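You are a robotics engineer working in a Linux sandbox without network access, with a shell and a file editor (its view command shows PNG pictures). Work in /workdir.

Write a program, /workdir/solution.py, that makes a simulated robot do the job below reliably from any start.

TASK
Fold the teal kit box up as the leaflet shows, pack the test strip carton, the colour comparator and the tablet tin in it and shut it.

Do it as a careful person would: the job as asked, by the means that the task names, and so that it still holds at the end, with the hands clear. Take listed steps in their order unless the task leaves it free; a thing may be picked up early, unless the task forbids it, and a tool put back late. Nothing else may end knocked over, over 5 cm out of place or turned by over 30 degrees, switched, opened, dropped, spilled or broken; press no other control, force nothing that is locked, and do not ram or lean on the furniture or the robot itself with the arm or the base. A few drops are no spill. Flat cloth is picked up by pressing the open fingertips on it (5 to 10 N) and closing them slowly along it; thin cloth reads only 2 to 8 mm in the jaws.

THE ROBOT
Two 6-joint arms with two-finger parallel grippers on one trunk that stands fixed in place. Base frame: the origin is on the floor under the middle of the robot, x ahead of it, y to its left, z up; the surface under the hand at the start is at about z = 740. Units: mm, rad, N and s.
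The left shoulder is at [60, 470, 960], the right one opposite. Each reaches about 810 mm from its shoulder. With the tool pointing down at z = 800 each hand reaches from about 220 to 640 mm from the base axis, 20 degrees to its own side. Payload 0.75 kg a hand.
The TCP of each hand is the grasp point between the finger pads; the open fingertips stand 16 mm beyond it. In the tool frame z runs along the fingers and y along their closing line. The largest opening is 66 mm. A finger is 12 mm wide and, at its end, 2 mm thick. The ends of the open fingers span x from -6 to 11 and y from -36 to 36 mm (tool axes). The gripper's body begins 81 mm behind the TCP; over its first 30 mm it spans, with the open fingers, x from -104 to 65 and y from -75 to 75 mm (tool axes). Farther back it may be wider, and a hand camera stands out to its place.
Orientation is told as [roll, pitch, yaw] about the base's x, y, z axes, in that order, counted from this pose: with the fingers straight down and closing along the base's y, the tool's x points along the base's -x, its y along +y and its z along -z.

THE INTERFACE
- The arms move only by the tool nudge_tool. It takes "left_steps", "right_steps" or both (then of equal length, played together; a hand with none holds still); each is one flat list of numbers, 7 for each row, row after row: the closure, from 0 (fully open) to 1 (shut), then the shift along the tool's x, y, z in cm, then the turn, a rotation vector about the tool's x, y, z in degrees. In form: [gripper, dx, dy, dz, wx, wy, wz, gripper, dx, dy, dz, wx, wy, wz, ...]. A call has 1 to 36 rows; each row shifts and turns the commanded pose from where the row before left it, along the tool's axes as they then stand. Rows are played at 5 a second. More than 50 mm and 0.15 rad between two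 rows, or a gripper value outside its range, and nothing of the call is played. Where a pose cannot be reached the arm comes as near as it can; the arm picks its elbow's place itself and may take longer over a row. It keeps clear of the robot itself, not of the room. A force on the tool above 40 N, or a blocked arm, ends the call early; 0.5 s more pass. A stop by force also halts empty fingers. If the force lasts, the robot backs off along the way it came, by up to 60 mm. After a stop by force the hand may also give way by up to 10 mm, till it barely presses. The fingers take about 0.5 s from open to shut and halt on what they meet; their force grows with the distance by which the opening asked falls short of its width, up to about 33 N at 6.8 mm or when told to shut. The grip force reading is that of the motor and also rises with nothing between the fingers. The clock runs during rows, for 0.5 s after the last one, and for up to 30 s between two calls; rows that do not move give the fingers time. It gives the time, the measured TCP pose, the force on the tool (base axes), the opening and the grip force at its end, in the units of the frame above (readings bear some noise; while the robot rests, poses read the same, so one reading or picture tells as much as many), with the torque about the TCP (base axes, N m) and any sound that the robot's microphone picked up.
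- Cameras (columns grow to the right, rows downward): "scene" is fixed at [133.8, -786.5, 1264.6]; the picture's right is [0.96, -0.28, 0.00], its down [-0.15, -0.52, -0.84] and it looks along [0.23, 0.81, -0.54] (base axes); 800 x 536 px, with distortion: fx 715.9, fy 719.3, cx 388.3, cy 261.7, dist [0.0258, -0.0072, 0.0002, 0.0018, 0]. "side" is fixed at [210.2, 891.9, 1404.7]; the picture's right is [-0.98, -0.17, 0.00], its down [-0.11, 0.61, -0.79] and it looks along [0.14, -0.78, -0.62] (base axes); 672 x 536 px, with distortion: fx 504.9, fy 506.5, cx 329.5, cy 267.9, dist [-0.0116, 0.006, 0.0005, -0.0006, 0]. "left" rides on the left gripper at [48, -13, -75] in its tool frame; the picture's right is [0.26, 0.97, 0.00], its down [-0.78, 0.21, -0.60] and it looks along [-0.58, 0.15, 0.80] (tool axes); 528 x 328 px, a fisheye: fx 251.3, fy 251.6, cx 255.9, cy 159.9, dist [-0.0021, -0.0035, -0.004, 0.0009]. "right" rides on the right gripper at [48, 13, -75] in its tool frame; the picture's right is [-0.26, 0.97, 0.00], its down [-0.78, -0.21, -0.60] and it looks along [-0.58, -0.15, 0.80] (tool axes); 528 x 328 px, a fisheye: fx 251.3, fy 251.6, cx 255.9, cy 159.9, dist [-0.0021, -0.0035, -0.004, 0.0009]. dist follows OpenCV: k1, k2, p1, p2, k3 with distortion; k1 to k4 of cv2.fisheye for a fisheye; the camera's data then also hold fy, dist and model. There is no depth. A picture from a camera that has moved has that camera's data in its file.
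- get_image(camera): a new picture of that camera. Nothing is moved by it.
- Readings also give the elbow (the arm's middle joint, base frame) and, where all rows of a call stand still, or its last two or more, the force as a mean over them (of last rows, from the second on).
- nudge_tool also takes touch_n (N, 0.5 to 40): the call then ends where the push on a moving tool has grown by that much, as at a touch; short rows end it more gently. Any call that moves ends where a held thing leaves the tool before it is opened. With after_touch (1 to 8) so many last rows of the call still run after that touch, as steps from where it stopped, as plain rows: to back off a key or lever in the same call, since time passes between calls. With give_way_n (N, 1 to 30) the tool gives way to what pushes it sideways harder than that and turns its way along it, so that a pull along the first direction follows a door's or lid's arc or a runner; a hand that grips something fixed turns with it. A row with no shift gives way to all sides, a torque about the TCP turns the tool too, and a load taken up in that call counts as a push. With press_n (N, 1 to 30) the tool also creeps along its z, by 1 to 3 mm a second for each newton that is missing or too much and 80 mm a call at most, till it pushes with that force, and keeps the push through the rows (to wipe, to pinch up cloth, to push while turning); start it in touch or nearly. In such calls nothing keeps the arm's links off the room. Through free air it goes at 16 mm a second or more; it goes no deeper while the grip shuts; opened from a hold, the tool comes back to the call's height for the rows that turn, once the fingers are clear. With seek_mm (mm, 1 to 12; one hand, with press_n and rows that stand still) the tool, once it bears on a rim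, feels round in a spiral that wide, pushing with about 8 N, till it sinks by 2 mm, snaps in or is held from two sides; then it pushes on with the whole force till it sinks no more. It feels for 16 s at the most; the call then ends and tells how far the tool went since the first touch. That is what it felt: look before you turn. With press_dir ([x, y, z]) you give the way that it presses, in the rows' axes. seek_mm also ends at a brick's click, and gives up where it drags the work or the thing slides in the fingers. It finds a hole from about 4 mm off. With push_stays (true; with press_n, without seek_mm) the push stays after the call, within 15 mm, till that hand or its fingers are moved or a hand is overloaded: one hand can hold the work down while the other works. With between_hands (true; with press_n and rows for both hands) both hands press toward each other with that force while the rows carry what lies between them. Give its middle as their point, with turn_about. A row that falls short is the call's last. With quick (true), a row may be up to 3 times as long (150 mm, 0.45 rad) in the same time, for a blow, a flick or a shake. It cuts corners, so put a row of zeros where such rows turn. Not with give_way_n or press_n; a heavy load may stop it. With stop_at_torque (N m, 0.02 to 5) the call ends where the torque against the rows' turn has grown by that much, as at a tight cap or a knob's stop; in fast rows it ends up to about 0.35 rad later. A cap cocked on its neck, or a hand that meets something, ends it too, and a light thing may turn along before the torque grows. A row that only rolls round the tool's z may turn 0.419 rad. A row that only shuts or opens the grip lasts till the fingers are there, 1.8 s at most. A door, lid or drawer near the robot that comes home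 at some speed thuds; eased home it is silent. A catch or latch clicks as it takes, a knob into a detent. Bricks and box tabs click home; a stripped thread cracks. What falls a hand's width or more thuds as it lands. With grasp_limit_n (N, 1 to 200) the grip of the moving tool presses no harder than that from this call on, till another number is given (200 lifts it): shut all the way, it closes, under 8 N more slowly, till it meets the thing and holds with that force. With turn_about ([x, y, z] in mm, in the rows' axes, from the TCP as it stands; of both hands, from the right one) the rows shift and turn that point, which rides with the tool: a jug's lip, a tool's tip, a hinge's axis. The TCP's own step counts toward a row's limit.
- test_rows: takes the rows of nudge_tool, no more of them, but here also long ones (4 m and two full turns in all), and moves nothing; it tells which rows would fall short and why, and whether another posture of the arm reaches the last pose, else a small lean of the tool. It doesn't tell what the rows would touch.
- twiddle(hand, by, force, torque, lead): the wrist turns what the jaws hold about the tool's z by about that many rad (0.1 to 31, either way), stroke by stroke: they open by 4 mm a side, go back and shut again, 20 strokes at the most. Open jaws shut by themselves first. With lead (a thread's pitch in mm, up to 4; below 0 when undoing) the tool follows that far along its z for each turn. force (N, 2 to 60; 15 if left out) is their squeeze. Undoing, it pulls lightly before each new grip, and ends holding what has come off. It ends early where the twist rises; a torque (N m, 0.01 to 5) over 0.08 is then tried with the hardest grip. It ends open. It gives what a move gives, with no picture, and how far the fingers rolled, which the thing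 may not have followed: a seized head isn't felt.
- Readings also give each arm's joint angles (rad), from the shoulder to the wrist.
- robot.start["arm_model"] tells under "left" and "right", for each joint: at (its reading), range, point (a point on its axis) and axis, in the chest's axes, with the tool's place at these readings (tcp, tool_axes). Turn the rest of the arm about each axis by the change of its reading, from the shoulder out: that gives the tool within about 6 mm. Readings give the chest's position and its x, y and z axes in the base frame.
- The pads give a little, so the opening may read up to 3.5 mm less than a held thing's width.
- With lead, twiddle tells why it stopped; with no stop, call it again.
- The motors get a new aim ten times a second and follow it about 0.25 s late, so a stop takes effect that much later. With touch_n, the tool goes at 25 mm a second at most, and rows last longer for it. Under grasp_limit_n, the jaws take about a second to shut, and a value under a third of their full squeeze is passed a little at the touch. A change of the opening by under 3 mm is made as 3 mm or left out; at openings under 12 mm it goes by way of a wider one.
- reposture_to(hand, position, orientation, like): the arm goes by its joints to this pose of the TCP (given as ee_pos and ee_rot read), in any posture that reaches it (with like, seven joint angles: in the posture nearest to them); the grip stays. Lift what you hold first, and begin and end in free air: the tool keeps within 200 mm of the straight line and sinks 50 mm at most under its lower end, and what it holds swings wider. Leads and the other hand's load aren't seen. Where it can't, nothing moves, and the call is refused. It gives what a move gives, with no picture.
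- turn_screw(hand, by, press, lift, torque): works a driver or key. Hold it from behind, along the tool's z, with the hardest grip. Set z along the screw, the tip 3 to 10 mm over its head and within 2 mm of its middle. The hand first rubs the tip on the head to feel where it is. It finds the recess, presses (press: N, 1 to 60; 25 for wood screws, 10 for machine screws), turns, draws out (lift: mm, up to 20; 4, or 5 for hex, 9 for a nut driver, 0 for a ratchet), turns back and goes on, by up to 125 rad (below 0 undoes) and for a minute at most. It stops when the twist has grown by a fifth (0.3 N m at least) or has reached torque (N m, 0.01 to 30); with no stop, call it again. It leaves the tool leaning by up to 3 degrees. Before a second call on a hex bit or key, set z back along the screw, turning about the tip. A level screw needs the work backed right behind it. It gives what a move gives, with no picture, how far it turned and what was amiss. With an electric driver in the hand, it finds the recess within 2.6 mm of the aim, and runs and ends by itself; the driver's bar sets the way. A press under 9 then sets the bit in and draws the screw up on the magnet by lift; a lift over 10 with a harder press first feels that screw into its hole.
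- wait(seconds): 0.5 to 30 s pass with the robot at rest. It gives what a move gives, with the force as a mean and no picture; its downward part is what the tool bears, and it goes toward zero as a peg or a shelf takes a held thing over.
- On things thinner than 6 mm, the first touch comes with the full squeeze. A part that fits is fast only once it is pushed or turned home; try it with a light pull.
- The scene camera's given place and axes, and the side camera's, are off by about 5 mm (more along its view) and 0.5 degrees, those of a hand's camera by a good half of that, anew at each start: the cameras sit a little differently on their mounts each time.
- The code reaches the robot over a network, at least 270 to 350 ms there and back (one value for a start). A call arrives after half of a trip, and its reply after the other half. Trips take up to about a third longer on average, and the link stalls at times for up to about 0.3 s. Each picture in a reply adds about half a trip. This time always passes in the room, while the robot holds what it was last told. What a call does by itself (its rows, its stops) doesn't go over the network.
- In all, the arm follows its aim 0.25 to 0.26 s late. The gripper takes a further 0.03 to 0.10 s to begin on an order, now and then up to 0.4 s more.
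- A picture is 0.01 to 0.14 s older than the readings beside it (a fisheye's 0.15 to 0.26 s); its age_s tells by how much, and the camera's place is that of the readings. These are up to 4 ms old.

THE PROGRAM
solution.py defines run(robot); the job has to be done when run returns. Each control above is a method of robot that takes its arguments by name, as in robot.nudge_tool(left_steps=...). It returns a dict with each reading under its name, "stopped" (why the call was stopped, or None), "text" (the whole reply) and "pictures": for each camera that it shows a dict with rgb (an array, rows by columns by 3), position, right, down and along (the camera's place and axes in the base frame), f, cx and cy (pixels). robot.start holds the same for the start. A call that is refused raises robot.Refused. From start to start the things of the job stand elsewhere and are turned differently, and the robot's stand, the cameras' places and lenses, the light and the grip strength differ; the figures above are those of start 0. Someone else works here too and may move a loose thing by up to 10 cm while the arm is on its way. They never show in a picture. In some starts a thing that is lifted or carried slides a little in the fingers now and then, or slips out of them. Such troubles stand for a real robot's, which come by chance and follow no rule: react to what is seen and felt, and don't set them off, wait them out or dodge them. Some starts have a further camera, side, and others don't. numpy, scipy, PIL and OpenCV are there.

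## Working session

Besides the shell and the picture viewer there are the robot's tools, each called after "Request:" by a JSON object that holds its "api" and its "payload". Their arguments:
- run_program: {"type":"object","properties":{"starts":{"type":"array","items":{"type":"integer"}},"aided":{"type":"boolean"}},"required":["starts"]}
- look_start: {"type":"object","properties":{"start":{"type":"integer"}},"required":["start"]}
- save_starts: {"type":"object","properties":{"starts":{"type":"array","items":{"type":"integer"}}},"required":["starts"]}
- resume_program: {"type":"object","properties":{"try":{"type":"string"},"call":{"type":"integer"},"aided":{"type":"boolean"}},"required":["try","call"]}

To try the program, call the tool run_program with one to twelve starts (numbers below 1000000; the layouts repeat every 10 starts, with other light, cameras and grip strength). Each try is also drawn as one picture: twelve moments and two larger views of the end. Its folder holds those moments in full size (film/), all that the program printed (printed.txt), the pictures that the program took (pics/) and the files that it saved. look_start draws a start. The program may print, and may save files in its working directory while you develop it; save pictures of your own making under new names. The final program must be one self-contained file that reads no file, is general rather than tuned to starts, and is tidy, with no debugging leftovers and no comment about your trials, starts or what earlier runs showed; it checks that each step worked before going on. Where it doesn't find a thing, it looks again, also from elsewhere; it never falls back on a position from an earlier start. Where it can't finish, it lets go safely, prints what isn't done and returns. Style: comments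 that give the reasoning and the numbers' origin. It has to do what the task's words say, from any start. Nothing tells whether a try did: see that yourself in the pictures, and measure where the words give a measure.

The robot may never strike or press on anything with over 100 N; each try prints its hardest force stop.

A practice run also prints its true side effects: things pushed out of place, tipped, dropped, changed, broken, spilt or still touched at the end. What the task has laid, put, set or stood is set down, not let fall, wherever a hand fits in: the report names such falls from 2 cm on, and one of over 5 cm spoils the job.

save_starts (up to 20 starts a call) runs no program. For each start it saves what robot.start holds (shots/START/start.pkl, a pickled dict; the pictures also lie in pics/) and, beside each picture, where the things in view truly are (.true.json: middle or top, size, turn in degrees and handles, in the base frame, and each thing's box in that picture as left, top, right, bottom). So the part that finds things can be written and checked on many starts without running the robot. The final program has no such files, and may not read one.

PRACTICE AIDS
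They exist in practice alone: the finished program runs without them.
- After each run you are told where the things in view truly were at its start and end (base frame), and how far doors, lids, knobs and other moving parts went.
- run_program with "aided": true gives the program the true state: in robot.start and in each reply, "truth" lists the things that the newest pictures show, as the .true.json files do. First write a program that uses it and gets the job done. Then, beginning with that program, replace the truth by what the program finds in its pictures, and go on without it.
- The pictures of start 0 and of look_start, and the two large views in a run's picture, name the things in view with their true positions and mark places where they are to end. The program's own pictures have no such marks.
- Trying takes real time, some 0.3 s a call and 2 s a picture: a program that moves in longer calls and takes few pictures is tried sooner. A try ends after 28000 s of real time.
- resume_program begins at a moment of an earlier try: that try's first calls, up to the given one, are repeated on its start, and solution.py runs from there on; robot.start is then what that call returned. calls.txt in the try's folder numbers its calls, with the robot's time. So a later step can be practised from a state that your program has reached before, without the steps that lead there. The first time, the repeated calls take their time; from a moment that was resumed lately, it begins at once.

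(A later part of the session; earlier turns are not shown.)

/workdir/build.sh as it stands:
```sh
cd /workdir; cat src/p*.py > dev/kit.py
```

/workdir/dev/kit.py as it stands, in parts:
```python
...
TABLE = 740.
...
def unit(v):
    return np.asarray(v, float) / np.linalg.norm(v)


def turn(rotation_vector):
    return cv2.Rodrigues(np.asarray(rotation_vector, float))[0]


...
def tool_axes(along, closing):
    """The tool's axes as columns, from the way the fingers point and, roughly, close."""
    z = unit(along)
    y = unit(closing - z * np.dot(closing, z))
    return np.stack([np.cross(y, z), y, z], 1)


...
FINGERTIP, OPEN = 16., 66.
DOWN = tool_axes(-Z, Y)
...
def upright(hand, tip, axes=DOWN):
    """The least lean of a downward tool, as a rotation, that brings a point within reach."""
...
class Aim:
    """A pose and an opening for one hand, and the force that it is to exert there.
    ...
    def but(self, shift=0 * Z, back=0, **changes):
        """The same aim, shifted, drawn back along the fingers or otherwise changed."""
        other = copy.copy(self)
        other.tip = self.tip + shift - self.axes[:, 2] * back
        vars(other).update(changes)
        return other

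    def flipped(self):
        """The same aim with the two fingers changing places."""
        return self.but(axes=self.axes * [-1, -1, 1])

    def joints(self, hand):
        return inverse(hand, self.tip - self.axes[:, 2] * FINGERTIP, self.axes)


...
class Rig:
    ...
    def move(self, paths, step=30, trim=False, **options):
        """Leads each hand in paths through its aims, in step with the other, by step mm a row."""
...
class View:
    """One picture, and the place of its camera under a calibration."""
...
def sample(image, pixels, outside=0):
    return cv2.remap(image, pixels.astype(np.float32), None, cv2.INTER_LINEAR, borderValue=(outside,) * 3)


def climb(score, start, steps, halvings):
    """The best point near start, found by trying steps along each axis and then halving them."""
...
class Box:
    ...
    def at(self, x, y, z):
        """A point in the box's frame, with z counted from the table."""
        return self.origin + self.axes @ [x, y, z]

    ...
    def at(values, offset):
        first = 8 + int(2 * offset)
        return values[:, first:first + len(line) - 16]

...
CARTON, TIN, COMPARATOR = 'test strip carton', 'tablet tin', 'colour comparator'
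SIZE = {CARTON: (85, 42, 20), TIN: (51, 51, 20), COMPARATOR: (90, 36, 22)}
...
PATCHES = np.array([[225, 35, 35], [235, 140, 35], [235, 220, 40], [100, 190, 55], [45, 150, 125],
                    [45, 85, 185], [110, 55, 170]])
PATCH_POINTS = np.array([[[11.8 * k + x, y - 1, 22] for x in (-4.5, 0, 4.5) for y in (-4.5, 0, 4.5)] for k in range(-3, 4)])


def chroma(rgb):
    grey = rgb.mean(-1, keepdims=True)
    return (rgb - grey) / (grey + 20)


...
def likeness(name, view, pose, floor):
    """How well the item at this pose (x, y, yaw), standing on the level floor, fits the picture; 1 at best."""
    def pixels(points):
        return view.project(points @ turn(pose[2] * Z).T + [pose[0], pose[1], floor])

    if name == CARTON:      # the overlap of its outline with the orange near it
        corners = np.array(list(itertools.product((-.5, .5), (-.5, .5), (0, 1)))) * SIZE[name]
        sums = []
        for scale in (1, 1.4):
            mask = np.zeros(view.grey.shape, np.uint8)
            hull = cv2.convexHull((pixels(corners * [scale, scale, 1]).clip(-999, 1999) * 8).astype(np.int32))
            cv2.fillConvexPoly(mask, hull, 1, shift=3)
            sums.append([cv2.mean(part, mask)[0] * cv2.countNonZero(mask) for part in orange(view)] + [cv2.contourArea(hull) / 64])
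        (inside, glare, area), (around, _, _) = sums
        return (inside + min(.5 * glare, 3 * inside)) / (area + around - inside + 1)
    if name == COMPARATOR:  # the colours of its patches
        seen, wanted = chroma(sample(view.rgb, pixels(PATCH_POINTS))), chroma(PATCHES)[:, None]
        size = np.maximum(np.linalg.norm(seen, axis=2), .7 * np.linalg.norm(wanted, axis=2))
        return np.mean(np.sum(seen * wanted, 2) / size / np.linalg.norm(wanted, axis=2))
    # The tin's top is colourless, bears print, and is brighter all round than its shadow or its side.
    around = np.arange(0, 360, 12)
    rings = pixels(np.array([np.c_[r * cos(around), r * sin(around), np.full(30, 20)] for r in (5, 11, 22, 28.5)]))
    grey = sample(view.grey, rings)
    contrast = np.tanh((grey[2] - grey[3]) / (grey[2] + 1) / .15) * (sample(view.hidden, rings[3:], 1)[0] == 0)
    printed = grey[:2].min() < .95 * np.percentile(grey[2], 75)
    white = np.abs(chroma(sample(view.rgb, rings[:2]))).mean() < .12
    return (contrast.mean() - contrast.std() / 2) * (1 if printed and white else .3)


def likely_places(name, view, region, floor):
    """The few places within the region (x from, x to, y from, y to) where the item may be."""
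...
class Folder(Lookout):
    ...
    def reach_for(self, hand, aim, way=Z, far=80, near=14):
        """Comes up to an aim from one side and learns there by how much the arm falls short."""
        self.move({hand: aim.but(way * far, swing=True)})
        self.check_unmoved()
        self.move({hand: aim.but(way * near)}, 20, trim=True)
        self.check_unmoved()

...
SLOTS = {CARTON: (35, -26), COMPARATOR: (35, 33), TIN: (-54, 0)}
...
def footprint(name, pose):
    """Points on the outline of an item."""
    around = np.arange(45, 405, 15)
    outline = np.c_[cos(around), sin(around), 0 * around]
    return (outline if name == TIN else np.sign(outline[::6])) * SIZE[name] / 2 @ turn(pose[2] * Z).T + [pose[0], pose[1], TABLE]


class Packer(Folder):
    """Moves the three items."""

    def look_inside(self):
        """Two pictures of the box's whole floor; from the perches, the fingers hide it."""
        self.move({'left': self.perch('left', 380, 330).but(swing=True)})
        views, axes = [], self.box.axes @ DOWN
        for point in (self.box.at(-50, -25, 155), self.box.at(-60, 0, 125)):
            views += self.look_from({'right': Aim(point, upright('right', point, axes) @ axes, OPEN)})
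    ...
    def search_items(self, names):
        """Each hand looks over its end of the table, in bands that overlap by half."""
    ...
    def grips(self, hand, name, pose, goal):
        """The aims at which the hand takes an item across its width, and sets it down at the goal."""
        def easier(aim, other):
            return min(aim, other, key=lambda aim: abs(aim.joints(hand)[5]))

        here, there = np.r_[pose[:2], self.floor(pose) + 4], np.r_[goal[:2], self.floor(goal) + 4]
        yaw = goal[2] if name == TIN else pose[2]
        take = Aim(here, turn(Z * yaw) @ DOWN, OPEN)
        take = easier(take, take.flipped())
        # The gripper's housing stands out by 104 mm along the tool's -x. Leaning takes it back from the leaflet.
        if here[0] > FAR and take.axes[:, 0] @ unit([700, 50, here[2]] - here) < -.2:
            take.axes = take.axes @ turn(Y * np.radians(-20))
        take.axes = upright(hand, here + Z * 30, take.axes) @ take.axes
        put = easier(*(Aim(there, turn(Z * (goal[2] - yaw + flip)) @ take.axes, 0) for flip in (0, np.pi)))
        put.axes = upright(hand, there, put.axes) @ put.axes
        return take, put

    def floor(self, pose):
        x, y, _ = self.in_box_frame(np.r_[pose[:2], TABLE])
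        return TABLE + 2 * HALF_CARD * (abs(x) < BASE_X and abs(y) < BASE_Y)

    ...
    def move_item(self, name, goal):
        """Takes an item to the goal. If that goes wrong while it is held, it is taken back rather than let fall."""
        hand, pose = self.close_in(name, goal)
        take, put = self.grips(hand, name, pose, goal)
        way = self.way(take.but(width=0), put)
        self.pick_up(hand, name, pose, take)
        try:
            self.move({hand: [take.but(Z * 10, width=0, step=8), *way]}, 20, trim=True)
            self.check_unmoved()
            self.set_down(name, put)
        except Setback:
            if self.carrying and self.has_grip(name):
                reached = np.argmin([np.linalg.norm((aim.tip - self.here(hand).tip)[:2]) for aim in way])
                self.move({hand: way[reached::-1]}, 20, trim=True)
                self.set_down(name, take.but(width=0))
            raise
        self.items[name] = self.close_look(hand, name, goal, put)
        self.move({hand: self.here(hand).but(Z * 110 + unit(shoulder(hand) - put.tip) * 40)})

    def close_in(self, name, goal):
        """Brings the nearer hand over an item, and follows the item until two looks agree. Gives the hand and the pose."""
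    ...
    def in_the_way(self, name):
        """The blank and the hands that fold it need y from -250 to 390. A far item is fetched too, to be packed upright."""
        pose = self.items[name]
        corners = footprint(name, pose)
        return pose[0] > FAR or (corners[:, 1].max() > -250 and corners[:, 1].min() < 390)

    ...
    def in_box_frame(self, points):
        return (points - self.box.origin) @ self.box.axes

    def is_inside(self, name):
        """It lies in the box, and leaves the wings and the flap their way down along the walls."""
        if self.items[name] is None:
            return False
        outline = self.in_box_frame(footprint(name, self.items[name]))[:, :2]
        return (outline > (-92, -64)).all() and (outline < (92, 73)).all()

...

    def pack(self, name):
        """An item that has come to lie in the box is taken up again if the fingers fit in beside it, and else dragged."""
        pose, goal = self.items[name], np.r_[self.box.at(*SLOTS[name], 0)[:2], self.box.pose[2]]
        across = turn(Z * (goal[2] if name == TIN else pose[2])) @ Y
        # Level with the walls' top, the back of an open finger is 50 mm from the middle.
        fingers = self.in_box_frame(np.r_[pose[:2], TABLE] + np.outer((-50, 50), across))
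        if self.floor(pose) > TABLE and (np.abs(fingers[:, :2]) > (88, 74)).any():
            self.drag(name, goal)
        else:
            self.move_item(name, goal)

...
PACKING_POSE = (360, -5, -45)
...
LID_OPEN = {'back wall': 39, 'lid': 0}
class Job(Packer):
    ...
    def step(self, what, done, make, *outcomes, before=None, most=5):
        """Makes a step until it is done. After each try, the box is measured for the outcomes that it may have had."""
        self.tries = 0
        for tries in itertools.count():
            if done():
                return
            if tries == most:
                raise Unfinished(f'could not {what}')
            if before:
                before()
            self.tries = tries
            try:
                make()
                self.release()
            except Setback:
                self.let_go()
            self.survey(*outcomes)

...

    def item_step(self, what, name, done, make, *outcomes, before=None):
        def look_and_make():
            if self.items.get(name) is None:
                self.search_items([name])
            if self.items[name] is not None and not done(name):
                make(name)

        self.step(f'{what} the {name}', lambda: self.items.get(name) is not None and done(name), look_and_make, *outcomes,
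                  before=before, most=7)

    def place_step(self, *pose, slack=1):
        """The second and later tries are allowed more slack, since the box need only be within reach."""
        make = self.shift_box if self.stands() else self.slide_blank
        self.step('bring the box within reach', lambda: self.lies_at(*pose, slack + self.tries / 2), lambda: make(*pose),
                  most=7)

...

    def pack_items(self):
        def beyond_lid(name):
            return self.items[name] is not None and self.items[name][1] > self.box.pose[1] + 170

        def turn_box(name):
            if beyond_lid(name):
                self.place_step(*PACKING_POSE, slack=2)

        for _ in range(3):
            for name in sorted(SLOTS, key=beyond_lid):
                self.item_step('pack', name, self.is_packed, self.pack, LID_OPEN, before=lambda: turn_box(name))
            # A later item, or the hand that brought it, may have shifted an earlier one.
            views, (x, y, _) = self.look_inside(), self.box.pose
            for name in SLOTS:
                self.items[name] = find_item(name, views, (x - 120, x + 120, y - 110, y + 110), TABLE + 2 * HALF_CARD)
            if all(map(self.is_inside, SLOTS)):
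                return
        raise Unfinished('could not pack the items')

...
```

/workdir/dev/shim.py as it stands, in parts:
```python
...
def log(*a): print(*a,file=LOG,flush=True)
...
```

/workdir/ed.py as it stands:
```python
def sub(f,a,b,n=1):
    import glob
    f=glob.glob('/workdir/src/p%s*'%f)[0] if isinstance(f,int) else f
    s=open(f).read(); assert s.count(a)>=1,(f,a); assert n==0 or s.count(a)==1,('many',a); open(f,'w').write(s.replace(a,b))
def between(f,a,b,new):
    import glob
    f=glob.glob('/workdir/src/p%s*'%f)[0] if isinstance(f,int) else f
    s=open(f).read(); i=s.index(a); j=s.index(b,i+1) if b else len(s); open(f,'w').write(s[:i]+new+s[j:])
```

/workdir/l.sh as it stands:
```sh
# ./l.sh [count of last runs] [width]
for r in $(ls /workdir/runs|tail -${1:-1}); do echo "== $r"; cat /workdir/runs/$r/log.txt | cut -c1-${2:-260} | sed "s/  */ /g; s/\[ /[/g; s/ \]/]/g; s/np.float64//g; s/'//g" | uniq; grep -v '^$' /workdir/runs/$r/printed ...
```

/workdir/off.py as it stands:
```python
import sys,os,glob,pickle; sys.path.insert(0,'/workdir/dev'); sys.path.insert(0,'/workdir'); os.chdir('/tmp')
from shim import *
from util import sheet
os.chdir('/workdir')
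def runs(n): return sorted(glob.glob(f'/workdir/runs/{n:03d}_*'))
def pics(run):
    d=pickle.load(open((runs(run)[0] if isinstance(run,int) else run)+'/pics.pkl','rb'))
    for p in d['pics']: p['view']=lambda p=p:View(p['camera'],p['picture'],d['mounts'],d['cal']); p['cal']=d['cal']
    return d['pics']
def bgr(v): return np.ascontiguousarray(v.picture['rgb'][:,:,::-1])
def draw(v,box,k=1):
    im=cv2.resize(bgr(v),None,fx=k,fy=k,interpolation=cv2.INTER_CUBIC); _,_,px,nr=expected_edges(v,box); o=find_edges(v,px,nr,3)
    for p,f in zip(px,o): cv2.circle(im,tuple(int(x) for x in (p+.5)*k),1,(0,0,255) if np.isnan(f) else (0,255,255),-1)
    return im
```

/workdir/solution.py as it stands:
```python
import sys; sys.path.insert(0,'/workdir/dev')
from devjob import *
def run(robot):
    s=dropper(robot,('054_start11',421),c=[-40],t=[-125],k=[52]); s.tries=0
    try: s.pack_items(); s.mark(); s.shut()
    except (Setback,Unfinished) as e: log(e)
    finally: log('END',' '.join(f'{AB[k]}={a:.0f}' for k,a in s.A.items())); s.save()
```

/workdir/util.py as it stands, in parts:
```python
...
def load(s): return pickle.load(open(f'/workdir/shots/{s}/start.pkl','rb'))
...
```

```bash
cd /workdir; python3 - <<'E'
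from off import *
P=[p for p in pics(66) if 585<=p['n']<=589]
ims=[]
for p in P:
    v=p['view'](); t=p['T'][TIN]['centre']; b=climb(lambda q:likeness(TIN,v,q,TABLE),[t[0]-3,t[1]-3,0],(3,3,0),2); print(p['n'],p['camera'],b, likely_places(TIN,v,(t[0]-60,t[0]+60,t[1]-60,t[1]+60),TABLE)); ims.append(bgr(v))
cv2.imwrite('v/a.png',np.hstack(ims))
E
```

```text
587 right (array([367.2, -88.5,   0. ]), np.float32(0.5529499)) [(np.float64(367.0), np.float64(-89.0)), (np.float64(341.0), np.float64(-105.0)), (np.float64(417.0), np.float64(-125.0)), (np.float64(333.0), np.float64(-133.0)), (np.float64(363.0), np.float64(-147.0)), (np.float64(387.0), np.float64(-117.0))]
589 right (array([368.8, -87. ,   0. ]), np.float32(0.31694514)) [(np.float64(367.0), np.float64(-89.0)), (np.float64(333.0), np.float64(-87.0)), (np.float64(313.0), np.float64(-99.0)), (np.float64(429.0), np.float64(-89.0)), (np.float64(341.0), np.float64(-147.0)), (np.float64(415.0), np.float64(-147.0)), (np.float64(399.0), np.float64(-101.0))]
```

View /workdir/v/a.png

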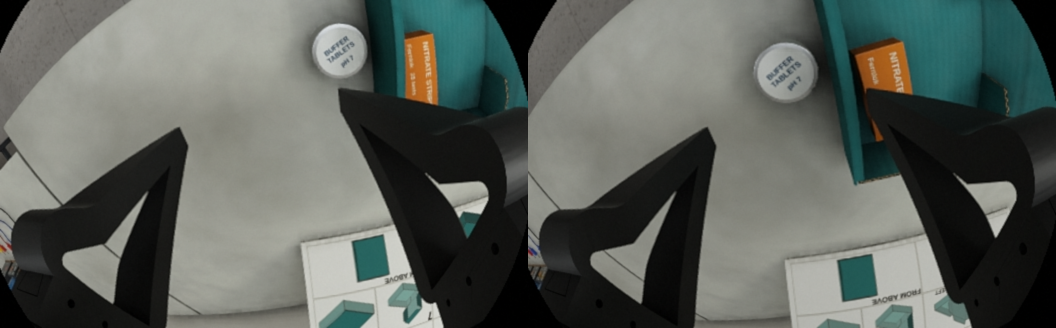

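```bash
cd /workdir; ls runs | tail -45 | tr '\n' ' '; cat > t3.py <<'E'
from off import *
import re, kit
# pairs of close looks, from the logs
rows=[]
for r in sorted(glob.glob('/workdir/runs/05[0-9]_*')+glob.glob('/workdir/runs/06[0-9]_*')):
    if not os.path.exists(r+'/pics.pkl') or not os.path.exists(r+'/log.txt'): continue
    ns=[(int(m[1]),m[2]) for m in re.finditer(r'^(\d+) close (carton|et tin|arator)',open(r+'/log.txt').read(),re.M)]
    if not ns: continue
    d=pickle.load(open(r+'/pics.pkl','rb'))
    for n,w in ns:
        P=[p for p in d['pics'] if p['n']<=n][-2:]
        if P and P[-1]['T']: rows.append((r[-11:],n,w,[(p['camera'],p['picture'],d['mounts'],p['cal']) for p in P],P[-1]['T']))
pickle.dump(rows,open('/tmp/close.pkl','wb')); print(len(rows))
E
python3 t3.py; nproc
```

```text
039_start9 040_start2 041_start2 042_start0 042_start1 042_start7 042_start8 043_start8 044_start8 045_start0 046_start7 047_start7 048_start7 049_start0 050_start0 051_start0 052_start13 052_start14 052_start16 052_start7 053_start13 054_start10 054_start11 054_start15 054_start18 055_start18 056_start22 056_start29 057_start11 058_start20 058_start21 058_start23 058_start24 058_start25 058_start26 058_start27 058_start28 059_start27 060_start27 061_start25 062_start25 063_start11 064_start11 065_start11 066_start11 185
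2
```

```bash
cd /workdir; cat > t4.py <<'E'
from off import *
import kit
rows=pickle.load(open('/tmp/close.pkl','rb'))
def best(name,views,region,floor):
    def fit(views, pose): return sum(max(0, kit.likeness(name, view, pose, floor) - .2) for view in views)
    yaws, steps = ([0], (4, 4, 0)) if name == TIN else (np.arange(-np.pi, np.pi, np.pi / 12), (4, 4, .1))
    out=[]
    for view in views:
        for place in likely_places(name, view, region, floor):
            start = max(([*place, yaw] for yaw in yaws), key=lambda pose: fit([view], pose))
            pose, value = climb(lambda pose: fit([view], pose), start, steps, 1)
            if value>.05:
                pose, value = climb(lambda pose: fit(views, pose), pose, steps, 2); out.append((value,pose))
    return out
name=dict(t=TIN,c=CARTON,k=COMPARATOR)[sys.argv[1]]
T,F=[],[]
for r,n,w,V,tr in rows:
    views=[View(*a) for a in V]; c=tr[[k for k in SIZE if k.endswith(w)][0]]['centre']; t=tr[name]['centre']
    o=best(name,views,(c[0]-70,c[0]+70,c[1]-70,c[1]+70),TABLE+3*(c[2]>752))
    good=[v for v,p in o if np.hypot(*(p[:2]-t[:2]))<9]; bad=[v for v,p in o if np.hypot(*(p[:2]-t[:2]))>=25]
    if name.endswith(w): T.append((round(float(max(good,default=0)),2),r,n,'in'*(c[2]>752)))
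    F.append((round(float(max(bad,default=0)),2),r,n,w))
print('true',len(T),sorted(T)[:22]); print('false',sorted(F)[::-1][:8])
E
for k in t c k; do timeout 550 python3 t4.py $k > /tmp/o_$k.txt & done; wait; cat /tmp/o_t.txt /tmp/o_c.txt /tmp/o_k.txt | sed "s/'//g; s/start//g"
```

```text
true 53 [(0.0, /052_7, 482, in), (0.0, 058_27, 513, ), (0.47, 066_11, 589, ), (0.5, 066_11, 712, ), (0.52, 066_11, 753, ), (0.53, 066_11, 630, ), (0.53, 066_11, 794, ), (0.57, 066_11, 671, ), (1.21, 058_25, 525, ), (1.27, 052_13, 494, ), (1.27, 058_25, 65, ), (1.31, 052_14, 545, ), (1.31, 058_23, 89, ), (1.31, 058_25, 568, ), (1.32, 058_25, 52, ), (1.33, 058_26, 592, ), (1.35, 054_15, 493, ), (1.35, 058_21, 499, ), (1.37, 066_11, 540, ), (1.38, 054_15, 64, ), (1.38, 065_11, 453, ), (1.39, 058_23, 76, )]
false [(0.22, 064_11, 539, carton), (0.11, 058_27, 66, carton), (0.0, 066_11, 794, et tin), (0.0, 066_11, 753, et tin), (0.0, 066_11, 712, et tin), (0.0, 066_11, 671, et tin), (0.0, 066_11, 630, et tin), (0.0, 066_11, 589, et tin)]
true 81 [(0.0, /052_7, 53, ), (0.0, /052_7, 64, ), (0.0, /052_7, 428, ), (0.0, /052_7, 439, in), (0.0, 052_13, 53, ), (0.0, 052_13, 64, ), (0.0, 052_13, 451, ), (0.0, 057_11, 574, in), (0.0, 058_23, 53, ), (0.0, 058_23, 66, ), (0.0, 058_27, 53, ), (0.0, 058_27, 66, ), (0.0, 058_27, 460, ), (0.0, 058_27, 473, in), (0.0, 064_11, 492, in), (0.0, 064_11, 535, in), (0.0, 064_11, 543, in), (0.0, 064_11, 590, in), (0.0, 064_11, 633, in), (0.0, 064_11, 675, in), (0.0, 064_11, 679, in), (0.0, 064_11, 687, in)]
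false [(1.2, 057_11, 574, carton), (0.9, 064_11, 535, carton), (0.87, 064_11, 543, carton), (0.78, 064_11, 683, carton), (0.73, 064_11, 687, carton), (0.7, 064_11, 675, carton), (0.7, 057_11, 578, carton), (0.6, 064_11, 547, carton)]
true 51 [(0.0, 063_11, 572, ), (1.21, 052_13, 484, in), (1.3, 052_13, 472, ), (1.3, 058_27, 500, in), (1.32, 058_23, 515, in), (1.33, 058_21, 66, ), (1.33, 058_21, 472, ), (1.36, 058_27, 89, ), (1.36, 058_27, 486, ), (1.37, 058_21, 486, in), (1.4, 054_15, 470, ), (1.4, 058_26, 579, in), (1.4, 058_28, 475, in), (1.4, 063_11, 453, ), (1.41, 054_11, 449, ), (1.42, 058_23, 501, ), (1.42, 058_25, 498, ), (1.43, 058_25, 512, in), (1.43, 058_28, 67, ), (1.44, 054_11, 462, in), (1.44, 065_11, 494, ), (1.45, 054_15, 483, in)]
false [(0.92, 058_26, 552, carton), (0.89, 058_24, 466, carton), (0.88, 065_11, 440, carton), (0.88, 058_27, 473, carton), (0.88, 058_20, 428, carton), (0.87, 063_11, 440, carton), (0.87, 054_10, 442, carton), (0.87, 052_16, 433, carton)]
```

```bash
cd /workdir; python3 - <<'E'
from ed import *
sub(3,'''        return np.mean(np.sum(seen * wanted, 2) / size / np.linalg.norm(wanted, axis=2))
''','''        fits = np.mean(np.sum(seen * wanted, 2) / size / np.linalg.norm(wanted, axis=2), 1)
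        return fits.mean() - fits.std() / 2     # the orange carton on the teal card matches half of them
''')
sub(3,'''    contrast = np.tanh((grey[2] - grey[3]) / (grey[2] + 1) / .15) * (sample(view.hidden, rings[3:], 1)[0] == 0)
''','''    # Up to a third of the rim may border on something black, such as a finger or a wall's shadow.
    clear = sample(view.hidden, rings[3:], 1)[0] == 0
    contrast = np.tanh((grey[2] - grey[3]) / (grey[2] + 1) / .15) * (clear | (clear.mean() > 2 / 3))
''')
E
sh build.sh; sed -i 's/<9\]/<16]/' t4.py;  for k in t k; do timeout 550 python3 t4.py $k > /tmp/o_$k.txt & done; wait; cat /tmp/o_t.txt /tmp/o_k.txt | sed "s/'//g; s/start//g"
```

```text
true 53 [(0.91, 066_11, 589, ), (0.98, 066_11, 794, ), (1.02, 066_11, 630, ), (1.02, 066_11, 671, ), (1.02, 066_11, 712, ), (1.02, 066_11, 753, ), (1.27, 058_25, 65, ), (1.31, 058_23, 89, ), (1.31, 058_25, 568, ), (1.32, 058_25, 52, ), (1.35, 058_21, 499, ), (1.38, 054_15, 64, ), (1.38, 058_25, 525, ), (1.39, 058_23, 76, ), (1.4, 054_15, 52, ), (1.4, 058_23, 528, ), (1.41, 052_13, 85, ), (1.41, 052_14, 545, ), (1.44, 052_13, 74, ), (1.44, 052_16, 73, ), (1.45, 052_16, 84, ), (1.45, 054_10, 475, )]
false [(0.39, 064_11, 539, carton), (0.22, 058_24, 52, carton), (0.21, 058_24, 75, arator), (0.19, 052_13, 64, carton), (0.18, 052_13, 74, et tin), (0.15, 058_27, 66, carton), (0.14, 054_15, 448, carton), (0.12, 057_11, 476, carton)]
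true 51 [(0.0, 063_11, 572, ), (0.97, 052_13, 484, in), (1.07, 058_27, 500, in), (1.11, 058_23, 515, in), (1.13, 058_21, 472, ), (1.14, 058_21, 66, ), (1.15, 052_13, 472, ), (1.17, 058_27, 89, ), (1.19, 058_21, 486, in), (1.2, 058_26, 579, in), (1.21, 058_27, 486, ), (1.22, 058_28, 475, in), (1.25, 063_11, 453, ), (1.26, 054_11, 449, ), (1.27, 054_15, 470, ), (1.3, 058_24, 493, in), (1.32, 054_15, 483, in), (1.32, 058_25, 498, ), (1.32, 058_25, 512, in), (1.32, 058_26, 565, ), (1.32, 065_11, 494, ), (1.33, 054_11, 462, in)]
false [(0.59, 058_26, 552, carton), (0.57, 058_24, 466, carton), (0.57, 052_16, 433, carton), (0.56, 058_20, 428, carton), (0.54, 065_11, 440, carton), (0.54, 063_11, 440, carton), (0.54, 058_27, 473, carton), (0.54, 054_11, 439, carton)]
```

```bash
cd /workdir; python3 - <<'E'
from ed import *
between(3,"    if name == COMPARATOR:  # the colours","    # The tin's top is colourless",'''    if name == COMPARATOR:  # the colours of its patches, on a colourless ground
        seen, wanted = chroma(sample(view.rgb, pixels(PATCH_POINTS))), chroma(PATCHES)[:, None]
        size = np.maximum(np.linalg.norm(seen, axis=2), .7 * np.linalg.norm(wanted, axis=2))
        ground = chroma(sample(view.rgb, pixels(PATCH_POINTS * [1, 0, 1] + 14 * Y * np.sign(PATCH_POINTS + .5))))
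        return np.mean(np.sum(seen * wanted, 2) / size / np.linalg.norm(wanted, axis=2)) - np.abs(ground).mean()
''')
E
sh build.sh; timeout 550 python3 t4.py k | sed "s/'//g; s/start//g"; python3 - <<'E'
import sys; sys.argv=['']
from off import *
rows=pickle.load(open('/tmp/close.pkl','rb'))
ims=[bgr(View(*V[k])) for r,n,w,V,tr in rows if (r[-11:],n) in(('052_start13',484),('058_start26',552)) for k in(0,1)]
cv2.imwrite('v/a.png',np.vstack([np.hstack(ims[:2]),np.hstack(ims[2:])]))
E
```

```text
true 51 [(0.0, 063_11, 572, ), (1.01, 052_13, 484, in), (1.11, 052_13, 472, ), (1.24, 058_27, 500, in), (1.26, 058_21, 66, ), (1.27, 058_21, 472, ), (1.27, 058_23, 515, in), (1.3, 058_27, 89, ), (1.3, 058_27, 486, ), (1.31, 058_21, 486, in), (1.34, 058_28, 475, in), (1.35, 063_11, 453, ), (1.36, 054_11, 449, ), (1.36, 058_26, 579, in), (1.37, 058_23, 501, ), (1.37, 058_28, 67, ), (1.38, 058_25, 498, ), (1.38, 058_27, 76, ), (1.39, 054_11, 462, in), (1.39, 054_15, 470, ), (1.39, 065_11, 494, ), (1.4, 058_21, 53, )]
false [(0.58, 054_10, 465, arator), (0.56, 054_11, 462, arator), (0.45, 054_11, 439, carton), (0.44, 054_10, 442, carton), (0.43, 052_16, 433, carton), (0.39, 066_11, 514, carton), (0.39, 066_11, 495, carton), (0.38, 058_25, 485, carton)]
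```

View /workdir/v/a.png

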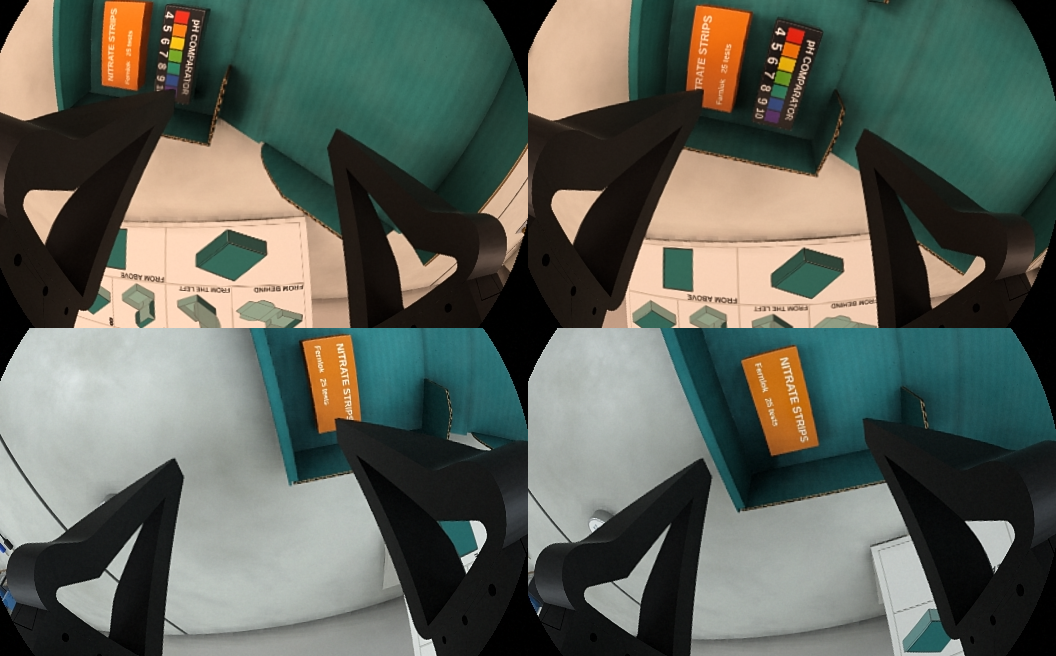

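```bash
cd /workdir; python3 - <<'E'
from ed import *
sub(3,"        ground = chroma(sample(view.rgb, pixels(PATCH_POINTS * [1, 0, 1] + 14 * Y * np.sign(PATCH_POINTS + .5))))\n","        ground = chroma(sample(view.rgb, pixels(GROUND_POINTS)))\n")
sub(3,"for k in range(-3, 4)])\n","for k in range(-3, 4)])\nGROUND_POINTS = np.array([[[x, y, 22] for x in range(-36, 37, 6)] for y in (-14, 14)])\n")
between(6,"    def pack(self, name):",None,'''    def pack(self, name):
        self.move_item(name, np.r_[self.box.at(*SLOTS[name], 0)[:2], self.box.pose[2]])
''')
sub(6,'''        yaw = goal[2] if name == TIN else pose[2]
        take = Aim(here, turn(Z * yaw) @ DOWN, OPEN)
''','''        yaw, width = goal[2] if name == TIN else pose[2], OPEN
        if self.floor(pose) > TABLE:    # the fingers have to fit in between the item and the walls
            yaw += np.pi / 2 * (name == TIN and abs(self.in_box_frame(here)[1]) > 25)
            width = SIZE[name][1] + 10
        take = Aim(here, turn(Z * yaw) @ DOWN, width)
''')
sub(6,"(outline > (-92, -64)).all()","(outline > (-92, -67)).all()")
between(7,"    def pack_items(self):","            # A later item",'''    def beyond_lid(self, name):
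        return self.items[name] is not None and self.items[name][1] > self.box.pose[1] + 170

    def make_room(self, name):
        """Turns the lid out of an item's way, or draws the box away from an item that lies against its outside."""
        pose, (x, y, yaw) = self.items[name], self.box.pose
        if self.beyond_lid(name):
            self.place_step(*PACKING_POSE, slack=2)
        elif self.floor(pose) == TABLE and (np.abs(self.in_box_frame(footprint(name, pose))[:, :2]) < (135, 115)).all(1).any():
            self.place_step(*((x, y) + 40 * unit((x, y) - pose[:2])), np.degrees(yaw))

    def pack_items(self):
        for _ in range(3):
            for name in sorted(SLOTS, key=self.beyond_lid):
                self.item_step('pack', name, self.is_packed, self.pack, LID_OPEN, before=self.make_room)
''')
between(7,"    def item_step(","    def place_step(",'''    def item_step(self, what, name, done, make, *outcomes, before=None):
        """An item that is not where it was last seen is searched for first."""
        def find():
            if self.items[name] is None:
                self.search_items([name])
            if before and pending():
                before(name)

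        def pending():
            return self.items[name] is not None and not done(name)

        self.step(f'{what} the {name}', lambda: self.items[name] is not None and done(name),
                  lambda: pending() and make(name), *outcomes, before=find, most=7)

''')
E
sh build.sh; grep -n "self.items = " dev/kit.py; sed -i "s/c=\[-40\],t=\[-125\],k=\[52\]/c=[-125,-40],t=[-125,-35],k=[52]/" solution.py
```

```text
815:        self.items = {}
```

```bash
cd /workdir; python3 - <<'E'
from ed import *
sub(7,'''            if before:
                before()
            self.tries = tries
            try:
                make()
''','''            try:
                if before:
                    before()
                self.tries = tries
                make()
''')
E
sh build.sh; cat solution.py
```

```text
import sys; sys.path.insert(0,'/workdir/dev')
from devjob import *
def run(robot):
    s=dropper(robot,('054_start11',421),c=[-125,-40],t=[-125,-35],k=[52]); s.tries=0
    try: s.pack_items(); s.mark(); s.shut()
    except (Setback,Unfinished) as e: log(e)
    finally: log('END',' '.join(f'{AB[k]}={a:.0f}' for k,a in s.A.items())); s.save()
```

Request:
{"api": "resume_program", "payload": {"try": "054_start11", "call": 421, "aided": true}}

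```text
start 11: the program ran to its end; ended at 2165 s after 519 calls; force stops 2, the hardest at 48 N; side effects: kit strips was dropped, not set down; test strip carton was let fall 7 cm into its place; picture: runs/067_start11/film.png
truly, at the start (base frame, mm): teal kit box middle [410.0, -64.0, 741.0], turned 30.0 degrees; test strip carton middle [358.0, -438.0, 750.0], turned 83.0 degrees; teal kit box inside top [409.0, -62.0, 743.0], turned 30.0 degrees; colour comparator middle [447.0, 292.0, 751.0], turned -91.0 degrees; tablet tin middle [485.0, -324.0, 750.0], turned 111.0 degrees; teal kit box back wall middle [355.0, 30.0, 741.0], turned to -0.0 degrees (shut 90.0, open 0.0); teal kit box lid middle [303.0, 119.0, 741.0], turned to -0.0 degrees (shut 90.0, open 0.0); teal kit box right back ear middle [466.0, 94.0, 741.0], turned to 0.0 degrees (shut 90.0, open 0.0); teal kit box right lid wing middle [402.0, 181.0, 741.0], turned to 0.0 degrees (shut 90.0, open 0.0); teal kit box left back ear middle [245.0, -36.0, 741.0], turned to 0.0 degrees (shut 90.0, open 0.0); teal kit box left front ear middle [354.0, -221.0, 741.0], turned to -0.0 degrees (shut 90.0, open 0.0); teal kit box left lid wing middle [200.0, 62.0, 741.0], turned to 0.0 degrees (shut 90.0, open 0.0); teal kit box inner wall middle [495.0, -208.0, 741.0], turned to -0.0 degrees (shut 90.0, open 0.0); teal kit box lid flap middle [253.0, 203.0, 741.0], turned to 0.0 degrees (shut 90.0, open 0.0); teal kit box right side middle [520.0, 1.0, 741.0], turned to 0.0 degrees (shut 90.0, open 0.0); teal kit box wall top middle [480.0, -183.0, 741.0], turned to -0.0 degrees (shut 90.0, open 0.0)
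truly, at the end (base frame, mm): teal kit box middle [393.0, 39.0, 741.0], turned -8.0 degrees; test strip carton middle [428.0, -9.0, 753.0], turned -9.0 degrees; teal kit box inside top [393.0, 41.0, 743.0], turned -8.0 degrees; colour comparator middle [455.0, 451.0, 751.0], turned 0.0 degrees; tablet tin middle [485.0, -324.0, 750.0], turned 111.0 degrees; teal kit box lid flap middle [429.0, 285.0, 880.0], turned to 63.5 degrees (shut 90.0, open 0.0); teal kit box left lid wing middle [322.0, 231.0, 834.0], turned to 86.7 degrees (shut 90.0, open 0.0); teal kit box lid middle [420.0, 225.0, 815.0], turned to -1.3 degrees (shut 90.0, open 0.0); teal kit box wall top middle [381.0, -38.0, 794.0], turned to 94.1 degrees (shut 90.0, open 0.0); teal kit box right lid wing middle [517.0, 202.0, 834.0], turned to 85.7 degrees (shut 90.0, open 0.0); teal kit box front wall middle [381.0, -42.0, 768.0], turned to 89.5 degrees (shut 90.0, open 0.0); teal kit box inner wall middle [382.0, -35.0, 768.0], turned to 85.1 degrees (shut 90.0, open 0.0); teal kit box back wall middle [408.0, 142.0, 757.0], turned to 35.5 degrees (shut 90.0, open 0.0); teal kit box left back ear middle [333.0, 129.0, 768.0], turned to 85.9 degrees (shut 90.0, open 0.0); teal kit box right back ear middle [476.0, 107.0, 768.0], turned to 87.8 degrees (shut 90.0, open 0.0); teal kit box right side middle [493.0, 25.0, 768.0], turned to 89.7 degrees (shut 90.0, open 0.0)
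truly, parts that move: teal kit box back wall turns from 90 (shut) to 0 (open) degrees: -0 at the start, -0 to 35.8 on the way, 35.5 at the end; teal kit box lid turns from 90 (shut) to 0 (open) degrees: -0 at the start, -1.8 to -0 on the way, -1.3 at the end; teal kit box right back ear turns from 90 (shut) to 0 (open) degrees: 0 at the start, 0 to 88.2 on the way, 87.8 at the end; teal kit box right lid wing turns from 90 (shut) to 0 (open) degrees: 0 at the start, 0 to 85.8 on the way, 85.7 at the end; teal kit box left back ear turns from 90 (shut) to 0 (open) degrees: 0 at the start, 0 to 86.2 on the way, 85.9 at the end; teal kit box left front ear turns from 90 (shut) to 0 (open) degrees: -0 at the start, -0 to 89.6 on the way, 89.6 at the end; teal kit box left lid wing turns from 90 (shut) to 0 (open) degrees: 0 at the start, 0 to 86.8 on the way, 86.7 at the end; teal kit box inner wall turns from 90 (shut) to 0 (open) degrees: -0 at the start, -0 to 90.2 on the way, 85.1 at the end
```

```bash
cd /workdir; ./l.sh 1 200
```

```text
== 067_start11
426 close carton -4,-2,-1
435 DROP at 31,-122,82 lies 41,-122,10 yaw -5 tilt 0
435 LET GO Setback(dropped)
443 survey 379,8,-5 err 1,0,-1 BW=34/34 LID=1/0
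471 search [(carton, -1,-3,0)]
485 survey 373,46,-6 err 0,0,0 
490 close carton -2,-2,1
498 DROP at 37,-45,82 lies 42,-47,13 yaw -6 tilt 0
498 LET GO Setback(dropped)
506 survey 373,46,-6 err 0,0,0 BW=34/35 LID=-0/-0
534 search [(carton, 2,-4,0)]
539 close carton -2,-1,0
540 MISS right 19 pick_up 1402
542 STOP stopped in row 5 (right hand): the force on the tool passed its limit at 48 N (the readings are from
542 LET GO Setback(stopped in row 5 (right hand): the force on the tool passed its limit at 48 N (the readings are from 
550 survey 379,48,-6 err 1,0,0 BW=34/34 LID=-1/-1
578 search [(carton, 2,-4,0)]
583 close carton -2,-2,0
584 MISS right 21 pick_up 1402
586 STOP stopped in row 6 (right hand): the force on the tool passed its limit at 46 N (the readings are from
586 LET GO Setback(stopped in row 6 (right hand): the force on the tool passed its limit at 46 N (the readings are from 
594 survey 387,52,-6 err 1,0,0 WT=84/94 IW=96/85 BW=34/35 LID=-1/-1
622 search [(carton, 2,-4,0)]
627 close carton -2,-2,1
630 MISS right 18 pick_up 1406
631 LET GO Setback(the test strip carton is not between the fingers)
632 MOVED teal kit box -14,-25,0 to 393,39,741 -8
632 MOVED test strip carton -14,-25,0 to 428,-9,753 -9
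639 survey 391,37,-8 err 1,0,-1 WT=84/94 IW=96/85 BW=35/36 LID=-1/-1
667 search [(carton, 2,-4,1)]
674 survey 391,37,-8 err 0,0,-1 WT=84/94 IW=96/85 BW=35/36 LID=-1/-1
 RETRIED pack the test strip carton 6
679 close et tin -6,-3,0
680 MISS right 23 pick_up 1402
680 LET GO Setback(something is in the way of the right hand)
688 survey 391,37,-8 err 1,0,-1 WT=84/94 IW=96/85 BW=35/36 LID=-1/-1
716 search [(et tin, -6,-4,0)]
721 close et tin -4,-2,0
722 MISS right 23 pick_up 1402
722 LET GO Setback(something is in the way of the right hand)
730 survey 391,37,-8 err 0,0,-1 WT=84/94 IW=96/85 BW=35/36 LID=-1/-1
758 search [(et tin, -6,-4,0)]
763 close et tin -4,-2,0
764 MISS right 23 pick_up 1402
764 LET GO Setback(something is in the way of the right hand)
772 survey 391,37,-8 err 1,0,-1 WT=84/94 IW=96/85 BW=35/36 LID=-1/-1
800 search [(et tin, -6,-4,0)]
805 close et tin -4,-2,0
806 MISS right 24 pick_up 1402
806 LET GO Setback(something is in the way of the right hand)
814 survey 391,37,-8 err 1,0,-1 WT=84/94 IW=96/85 BW=35/36 LID=-1/-1
842 search [(et tin, -3,-2,0)]
847 close et tin -4,-2,0
848 MISS right 28 pick_up 1402
848 LET GO Setback(something is in the way of the right hand)
856 survey 391,37,-8 err 1,0,-1 WT=84/94 IW=96/85 BW=35/36 LID=-1/-1
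884 search [(et tin, -6,-3,0)]
889 close et tin -6,-3,0
890 MISS right 26 pick_up 1402
890 LET GO Setback(something is in the way of the right hand)
898 survey 391,37,-8 err 1,0,-1 WT=84/94 IW=96/85 BW=35/36 LID=-1/-1
926 search [(et tin, -6,-3,0)]
931 close et tin -6,-3,0
932 MISS right 27 pick_up 1402
932 LET GO Setback(something is in the way of the right hand)
940 survey 391,37,-8 err 1,0,-1 WT=84/94 IW=96/85 BW=35/36 LID=-1/-1
could not pack the tablet tin
END BW=36 LID=-1 RBE=88 RW=86 LBE=86 LFE=90 LW=87 IW=85 FL=64 RS=90 WT=94 FW=90 LS=90 RFE=90
cpu 82 calls 940
```

```bash
cd /workdir; python3 - <<'E'
from ed import *
between(6,"    def pack(self, name):",None,'''    def pack(self, name):
        """An item that has come to lie in the box is taken up again, once the fingers fit in beside it."""
        pose, goal = self.items[name], np.r_[self.box.at(*SLOTS[name], 0)[:2], self.box.pose[2]]
        across = turn(Z * (goal[2] if name == TIN else pose[2])) @ Y
        for inward in (across, -across) if self.floor(pose) > TABLE else ():
            # Level with the walls' top, the back of an open finger is 50 mm from the middle.
            x, y, _ = self.in_box_frame(np.r_[pose[:2], TABLE] - 50 * inward)
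            if abs(x) > 100 or abs(y) > 75:
                return self.draw_inward(name, inward)
        self.move_item(name, goal)

    def draw_inward(self, name, inward):
        """The hand opens on an item's top: one fingertip drags the item, while the other finger holds the wall back."""
        pose = self.items[name]
        hand, pose = self.close_in(name, pose)
        edge = np.r_[pose[:2], self.floor(pose) + SIZE[name][2]] - inward * (SIZE[name][1] / 2 - 8)
        axes = tool_axes(-Z - .25 * inward, inward)
        axes = upright(hand, edge + Z * 50, axes) @ axes
        shut, opened = (easier(hand, Aim(edge + inward * width, axes, width, finger=1)) for width in (0, 28))
        self.reach_for(hand, shut, near=45)
        self.move({hand: [shut, shut.but(force=-4 * Z), opened.but(force=-4 * Z), opened, opened.but(Z * 10),
                          opened.but(Z * 90, back=20, step=25)]}, 4)
        self.items[name] = None
''')
sub(6,'''        def easier(aim, other):
            return min(aim, other, key=lambda aim: abs(aim.joints(hand)[5]))

''','')
sub(6,'''        yaw, width = goal[2] if name == TIN else pose[2], OPEN
        if self.floor(pose) > TABLE:    # the fingers have to fit in between the item and the walls
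            yaw += np.pi / 2 * (name == TIN and abs(self.in_box_frame(here)[1]) > 25)
            width = SIZE[name][1] + 10
        take = Aim(here, turn(Z * yaw) @ DOWN, width)
        take = easier(take, take.flipped())
''','''        yaw = goal[2] if name == TIN else pose[2]
        take = easier(hand, Aim(here, turn(Z * yaw) @ DOWN, OPEN))
''')
sub(6,'''        put = easier(*(Aim(there, turn(Z * (goal[2] - yaw + flip)) @ take.axes, 0) for flip in (0, np.pi)))
''','''        put = easier(hand, Aim(there, turn(Z * (goal[2] - yaw)) @ take.axes, 0))
''')
sub(6,'''class Packer(Folder):''','''def easier(hand, aim):
    """The aim, or the same turned half round the vertical, whichever keeps the last joint farther from its stop."""
    return min(aim, aim.but(axes=turn(np.pi * Z) @ aim.axes), key=lambda aim: abs(aim.joints(hand)[5]))


class Packer(Folder):''')
sub(6,"""        shut, opened = (easier(hand, Aim(edge + inward * width, axes, width, finger=1)) for width in (0, 28))
""","""        shut, opened = (Aim(edge + inward * width, axes, width, finger=1) for width in (0, 28))
        if abs(shut.joints(hand)[5]) > np.pi / 2:
            shut, opened = shut.flipped(), opened.flipped()
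""")
sub(6,"""        pose = self.items[name]
        hand, pose = self.close_in(name, pose)
""","""        hand, pose = self.close_in(name, np.r_[self.items[name][:2], self.box.pose[2]])
""")
sub(7,'''                except Setback:
                    pass
''','''                except Setback:
                    pass
            self.arms[hand].bias = np.zeros(6)      # it may have been learnt against an obstacle
''')
E
sh build.sh; sed -i "s/c=\[-125,-40\],t=\[-125,-35\],k=\[52\]/c=[-45],t=[-35],k=[52]/" solution.py
```

```text
(no output)
```

Request:
{"api": "resume_program", "payload": {"try": "054_start11", "call": 421, "aided": true}}

```text
start 11: the program ran to its end; ended at 2408 s after 660 calls; force stops 0; side effects: kit strips was dropped, not set down; test strip carton was let fall 5 cm into its place; picture: runs/068_start11/film.png
truly, at the start (base frame, mm): teal kit box middle [410.0, -64.0, 741.0], turned 30.0 degrees; test strip carton middle [358.0, -438.0, 750.0], turned 83.0 degrees; teal kit box inside top [409.0, -62.0, 743.0], turned 30.0 degrees; colour comparator middle [447.0, 292.0, 751.0], turned -91.0 degrees; tablet tin middle [485.0, -324.0, 750.0], turned 111.0 degrees; teal kit box back wall middle [355.0, 30.0, 741.0], turned to -0.0 degrees (shut 90.0, open 0.0); teal kit box lid middle [303.0, 119.0, 741.0], turned to -0.0 degrees (shut 90.0, open 0.0); teal kit box right back ear middle [466.0, 94.0, 741.0], turned to 0.0 degrees (shut 90.0, open 0.0); teal kit box right lid wing middle [402.0, 181.0, 741.0], turned to 0.0 degrees (shut 90.0, open 0.0); teal kit box left back ear middle [245.0, -36.0, 741.0], turned to 0.0 degrees (shut 90.0, open 0.0); teal kit box left front ear middle [354.0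, -221.0, 741.0], turned to -0.0 degrees (shut 90.0, open 0.0); teal kit box left lid wing middle [200.0, 62.0, 741.0], turned to 0.0 degrees (shut 90.0, open 0.0); teal kit box inner wall middle [495.0, -208.0, 741.0], turned to -0.0 degrees (shut 90.0, open 0.0); teal kit box lid flap middle [253.0, 203.0, 741.0], turned to 0.0 degrees (shut 90.0, open 0.0); teal kit box right side middle [520.0, 1.0, 741.0], turned to 0.0 degrees (shut 90.0, open 0.0); teal kit box wall top middle [480.0, -183.0, 741.0], turned to -0.0 degrees (shut 90.0, open 0.0)
truly, at the end (base frame, mm): teal kit box middle [366.0, -2.0, 741.0], turned -45.0 degrees; test strip carton middle [380.0, -59.0, 764.0], turned -46.0 degrees; teal kit box inside top [367.0, 0.0, 743.0], turned -45.0 degrees; colour comparator middle [334.0, 111.0, 805.0], turned -44.0 degrees; tablet tin middle [329.0, 37.0, 753.0], turned 59.0 degrees; teal kit box left lid wing middle [422.0, 195.0, 834.0], turned to 86.7 degrees (shut 90.0, open 0.0); teal kit box lid flap middle [540.0, 175.0, 881.0], turned to 63.5 degrees (shut 90.0, open 0.0); teal kit box lid middle [498.0, 132.0, 816.0], turned to -1.3 degrees (shut 90.0, open 0.0); teal kit box wall top middle [311.0, -57.0, 795.0], turned to 89.6 degrees (shut 90.0, open 0.0); teal kit box left back ear middle [371.0, 107.0, 768.0], turned to 85.8 degrees (shut 90.0, open 0.0); teal kit box left side middle [294.0, 70.0, 768.0], turned to 89.2 degrees (shut 90.0, open 0.0); teal kit box front wall middle [309.0, -60.0, 768.0], turned to 89.5 degrees (shut 90.0, open 0.0); teal kit box inner wall middle [314.0, -55.0, 768.0], turned to 89.6 degrees (shut 90.0, open 0.0); teal kit box right side middle [439.0, -73.0, 768.0], turned to 89.2 degrees (shut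 90.0, open 0.0); teal kit box back wall middle [439.0, 72.0, 757.0], turned to 35.6 degrees (shut 90.0, open 0.0); teal kit box right lid wing middle [562.0, 57.0, 834.0], turned to 85.7 degrees (shut 90.0, open 0.0)
truly, parts that move: teal kit box back wall turns from 90 (shut) to 0 (open) degrees: -0 at the start, -0 to 35.7 on the way, 35.6 at the end; teal kit box lid turns from 90 (shut) to 0 (open) degrees: -0 at the start, -1.3 to -0 on the way, -1.3 at the end; teal kit box right back ear turns from 90 (shut) to 0 (open) degrees: 0 at the start, 0 to 88.2 on the way, 87.7 at the end; teal kit box right lid wing turns from 90 (shut) to 0 (open) degrees: 0 at the start, 0 to 85.8 on the way, 85.7 at the end; teal kit box left back ear turns from 90 (shut) to 0 (open) degrees: 0 at the start, 0 to 86.2 on the way, 85.8 at the end; teal kit box left front ear turns from 90 (shut) to 0 (open) degrees: -0 at the start, -0 to 89.6 on the way, 89.6 at the end; teal kit box left lid wing turns from 90 (shut) to 0 (open) degrees: 0 at the start, 0 to 86.8 on the way, 86.7 at the end; teal kit box inner wall turns from 90 (shut) to 0 (open) degrees: -0 at the start, -0 to 90.4 on the way, 89.6 at the end
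```

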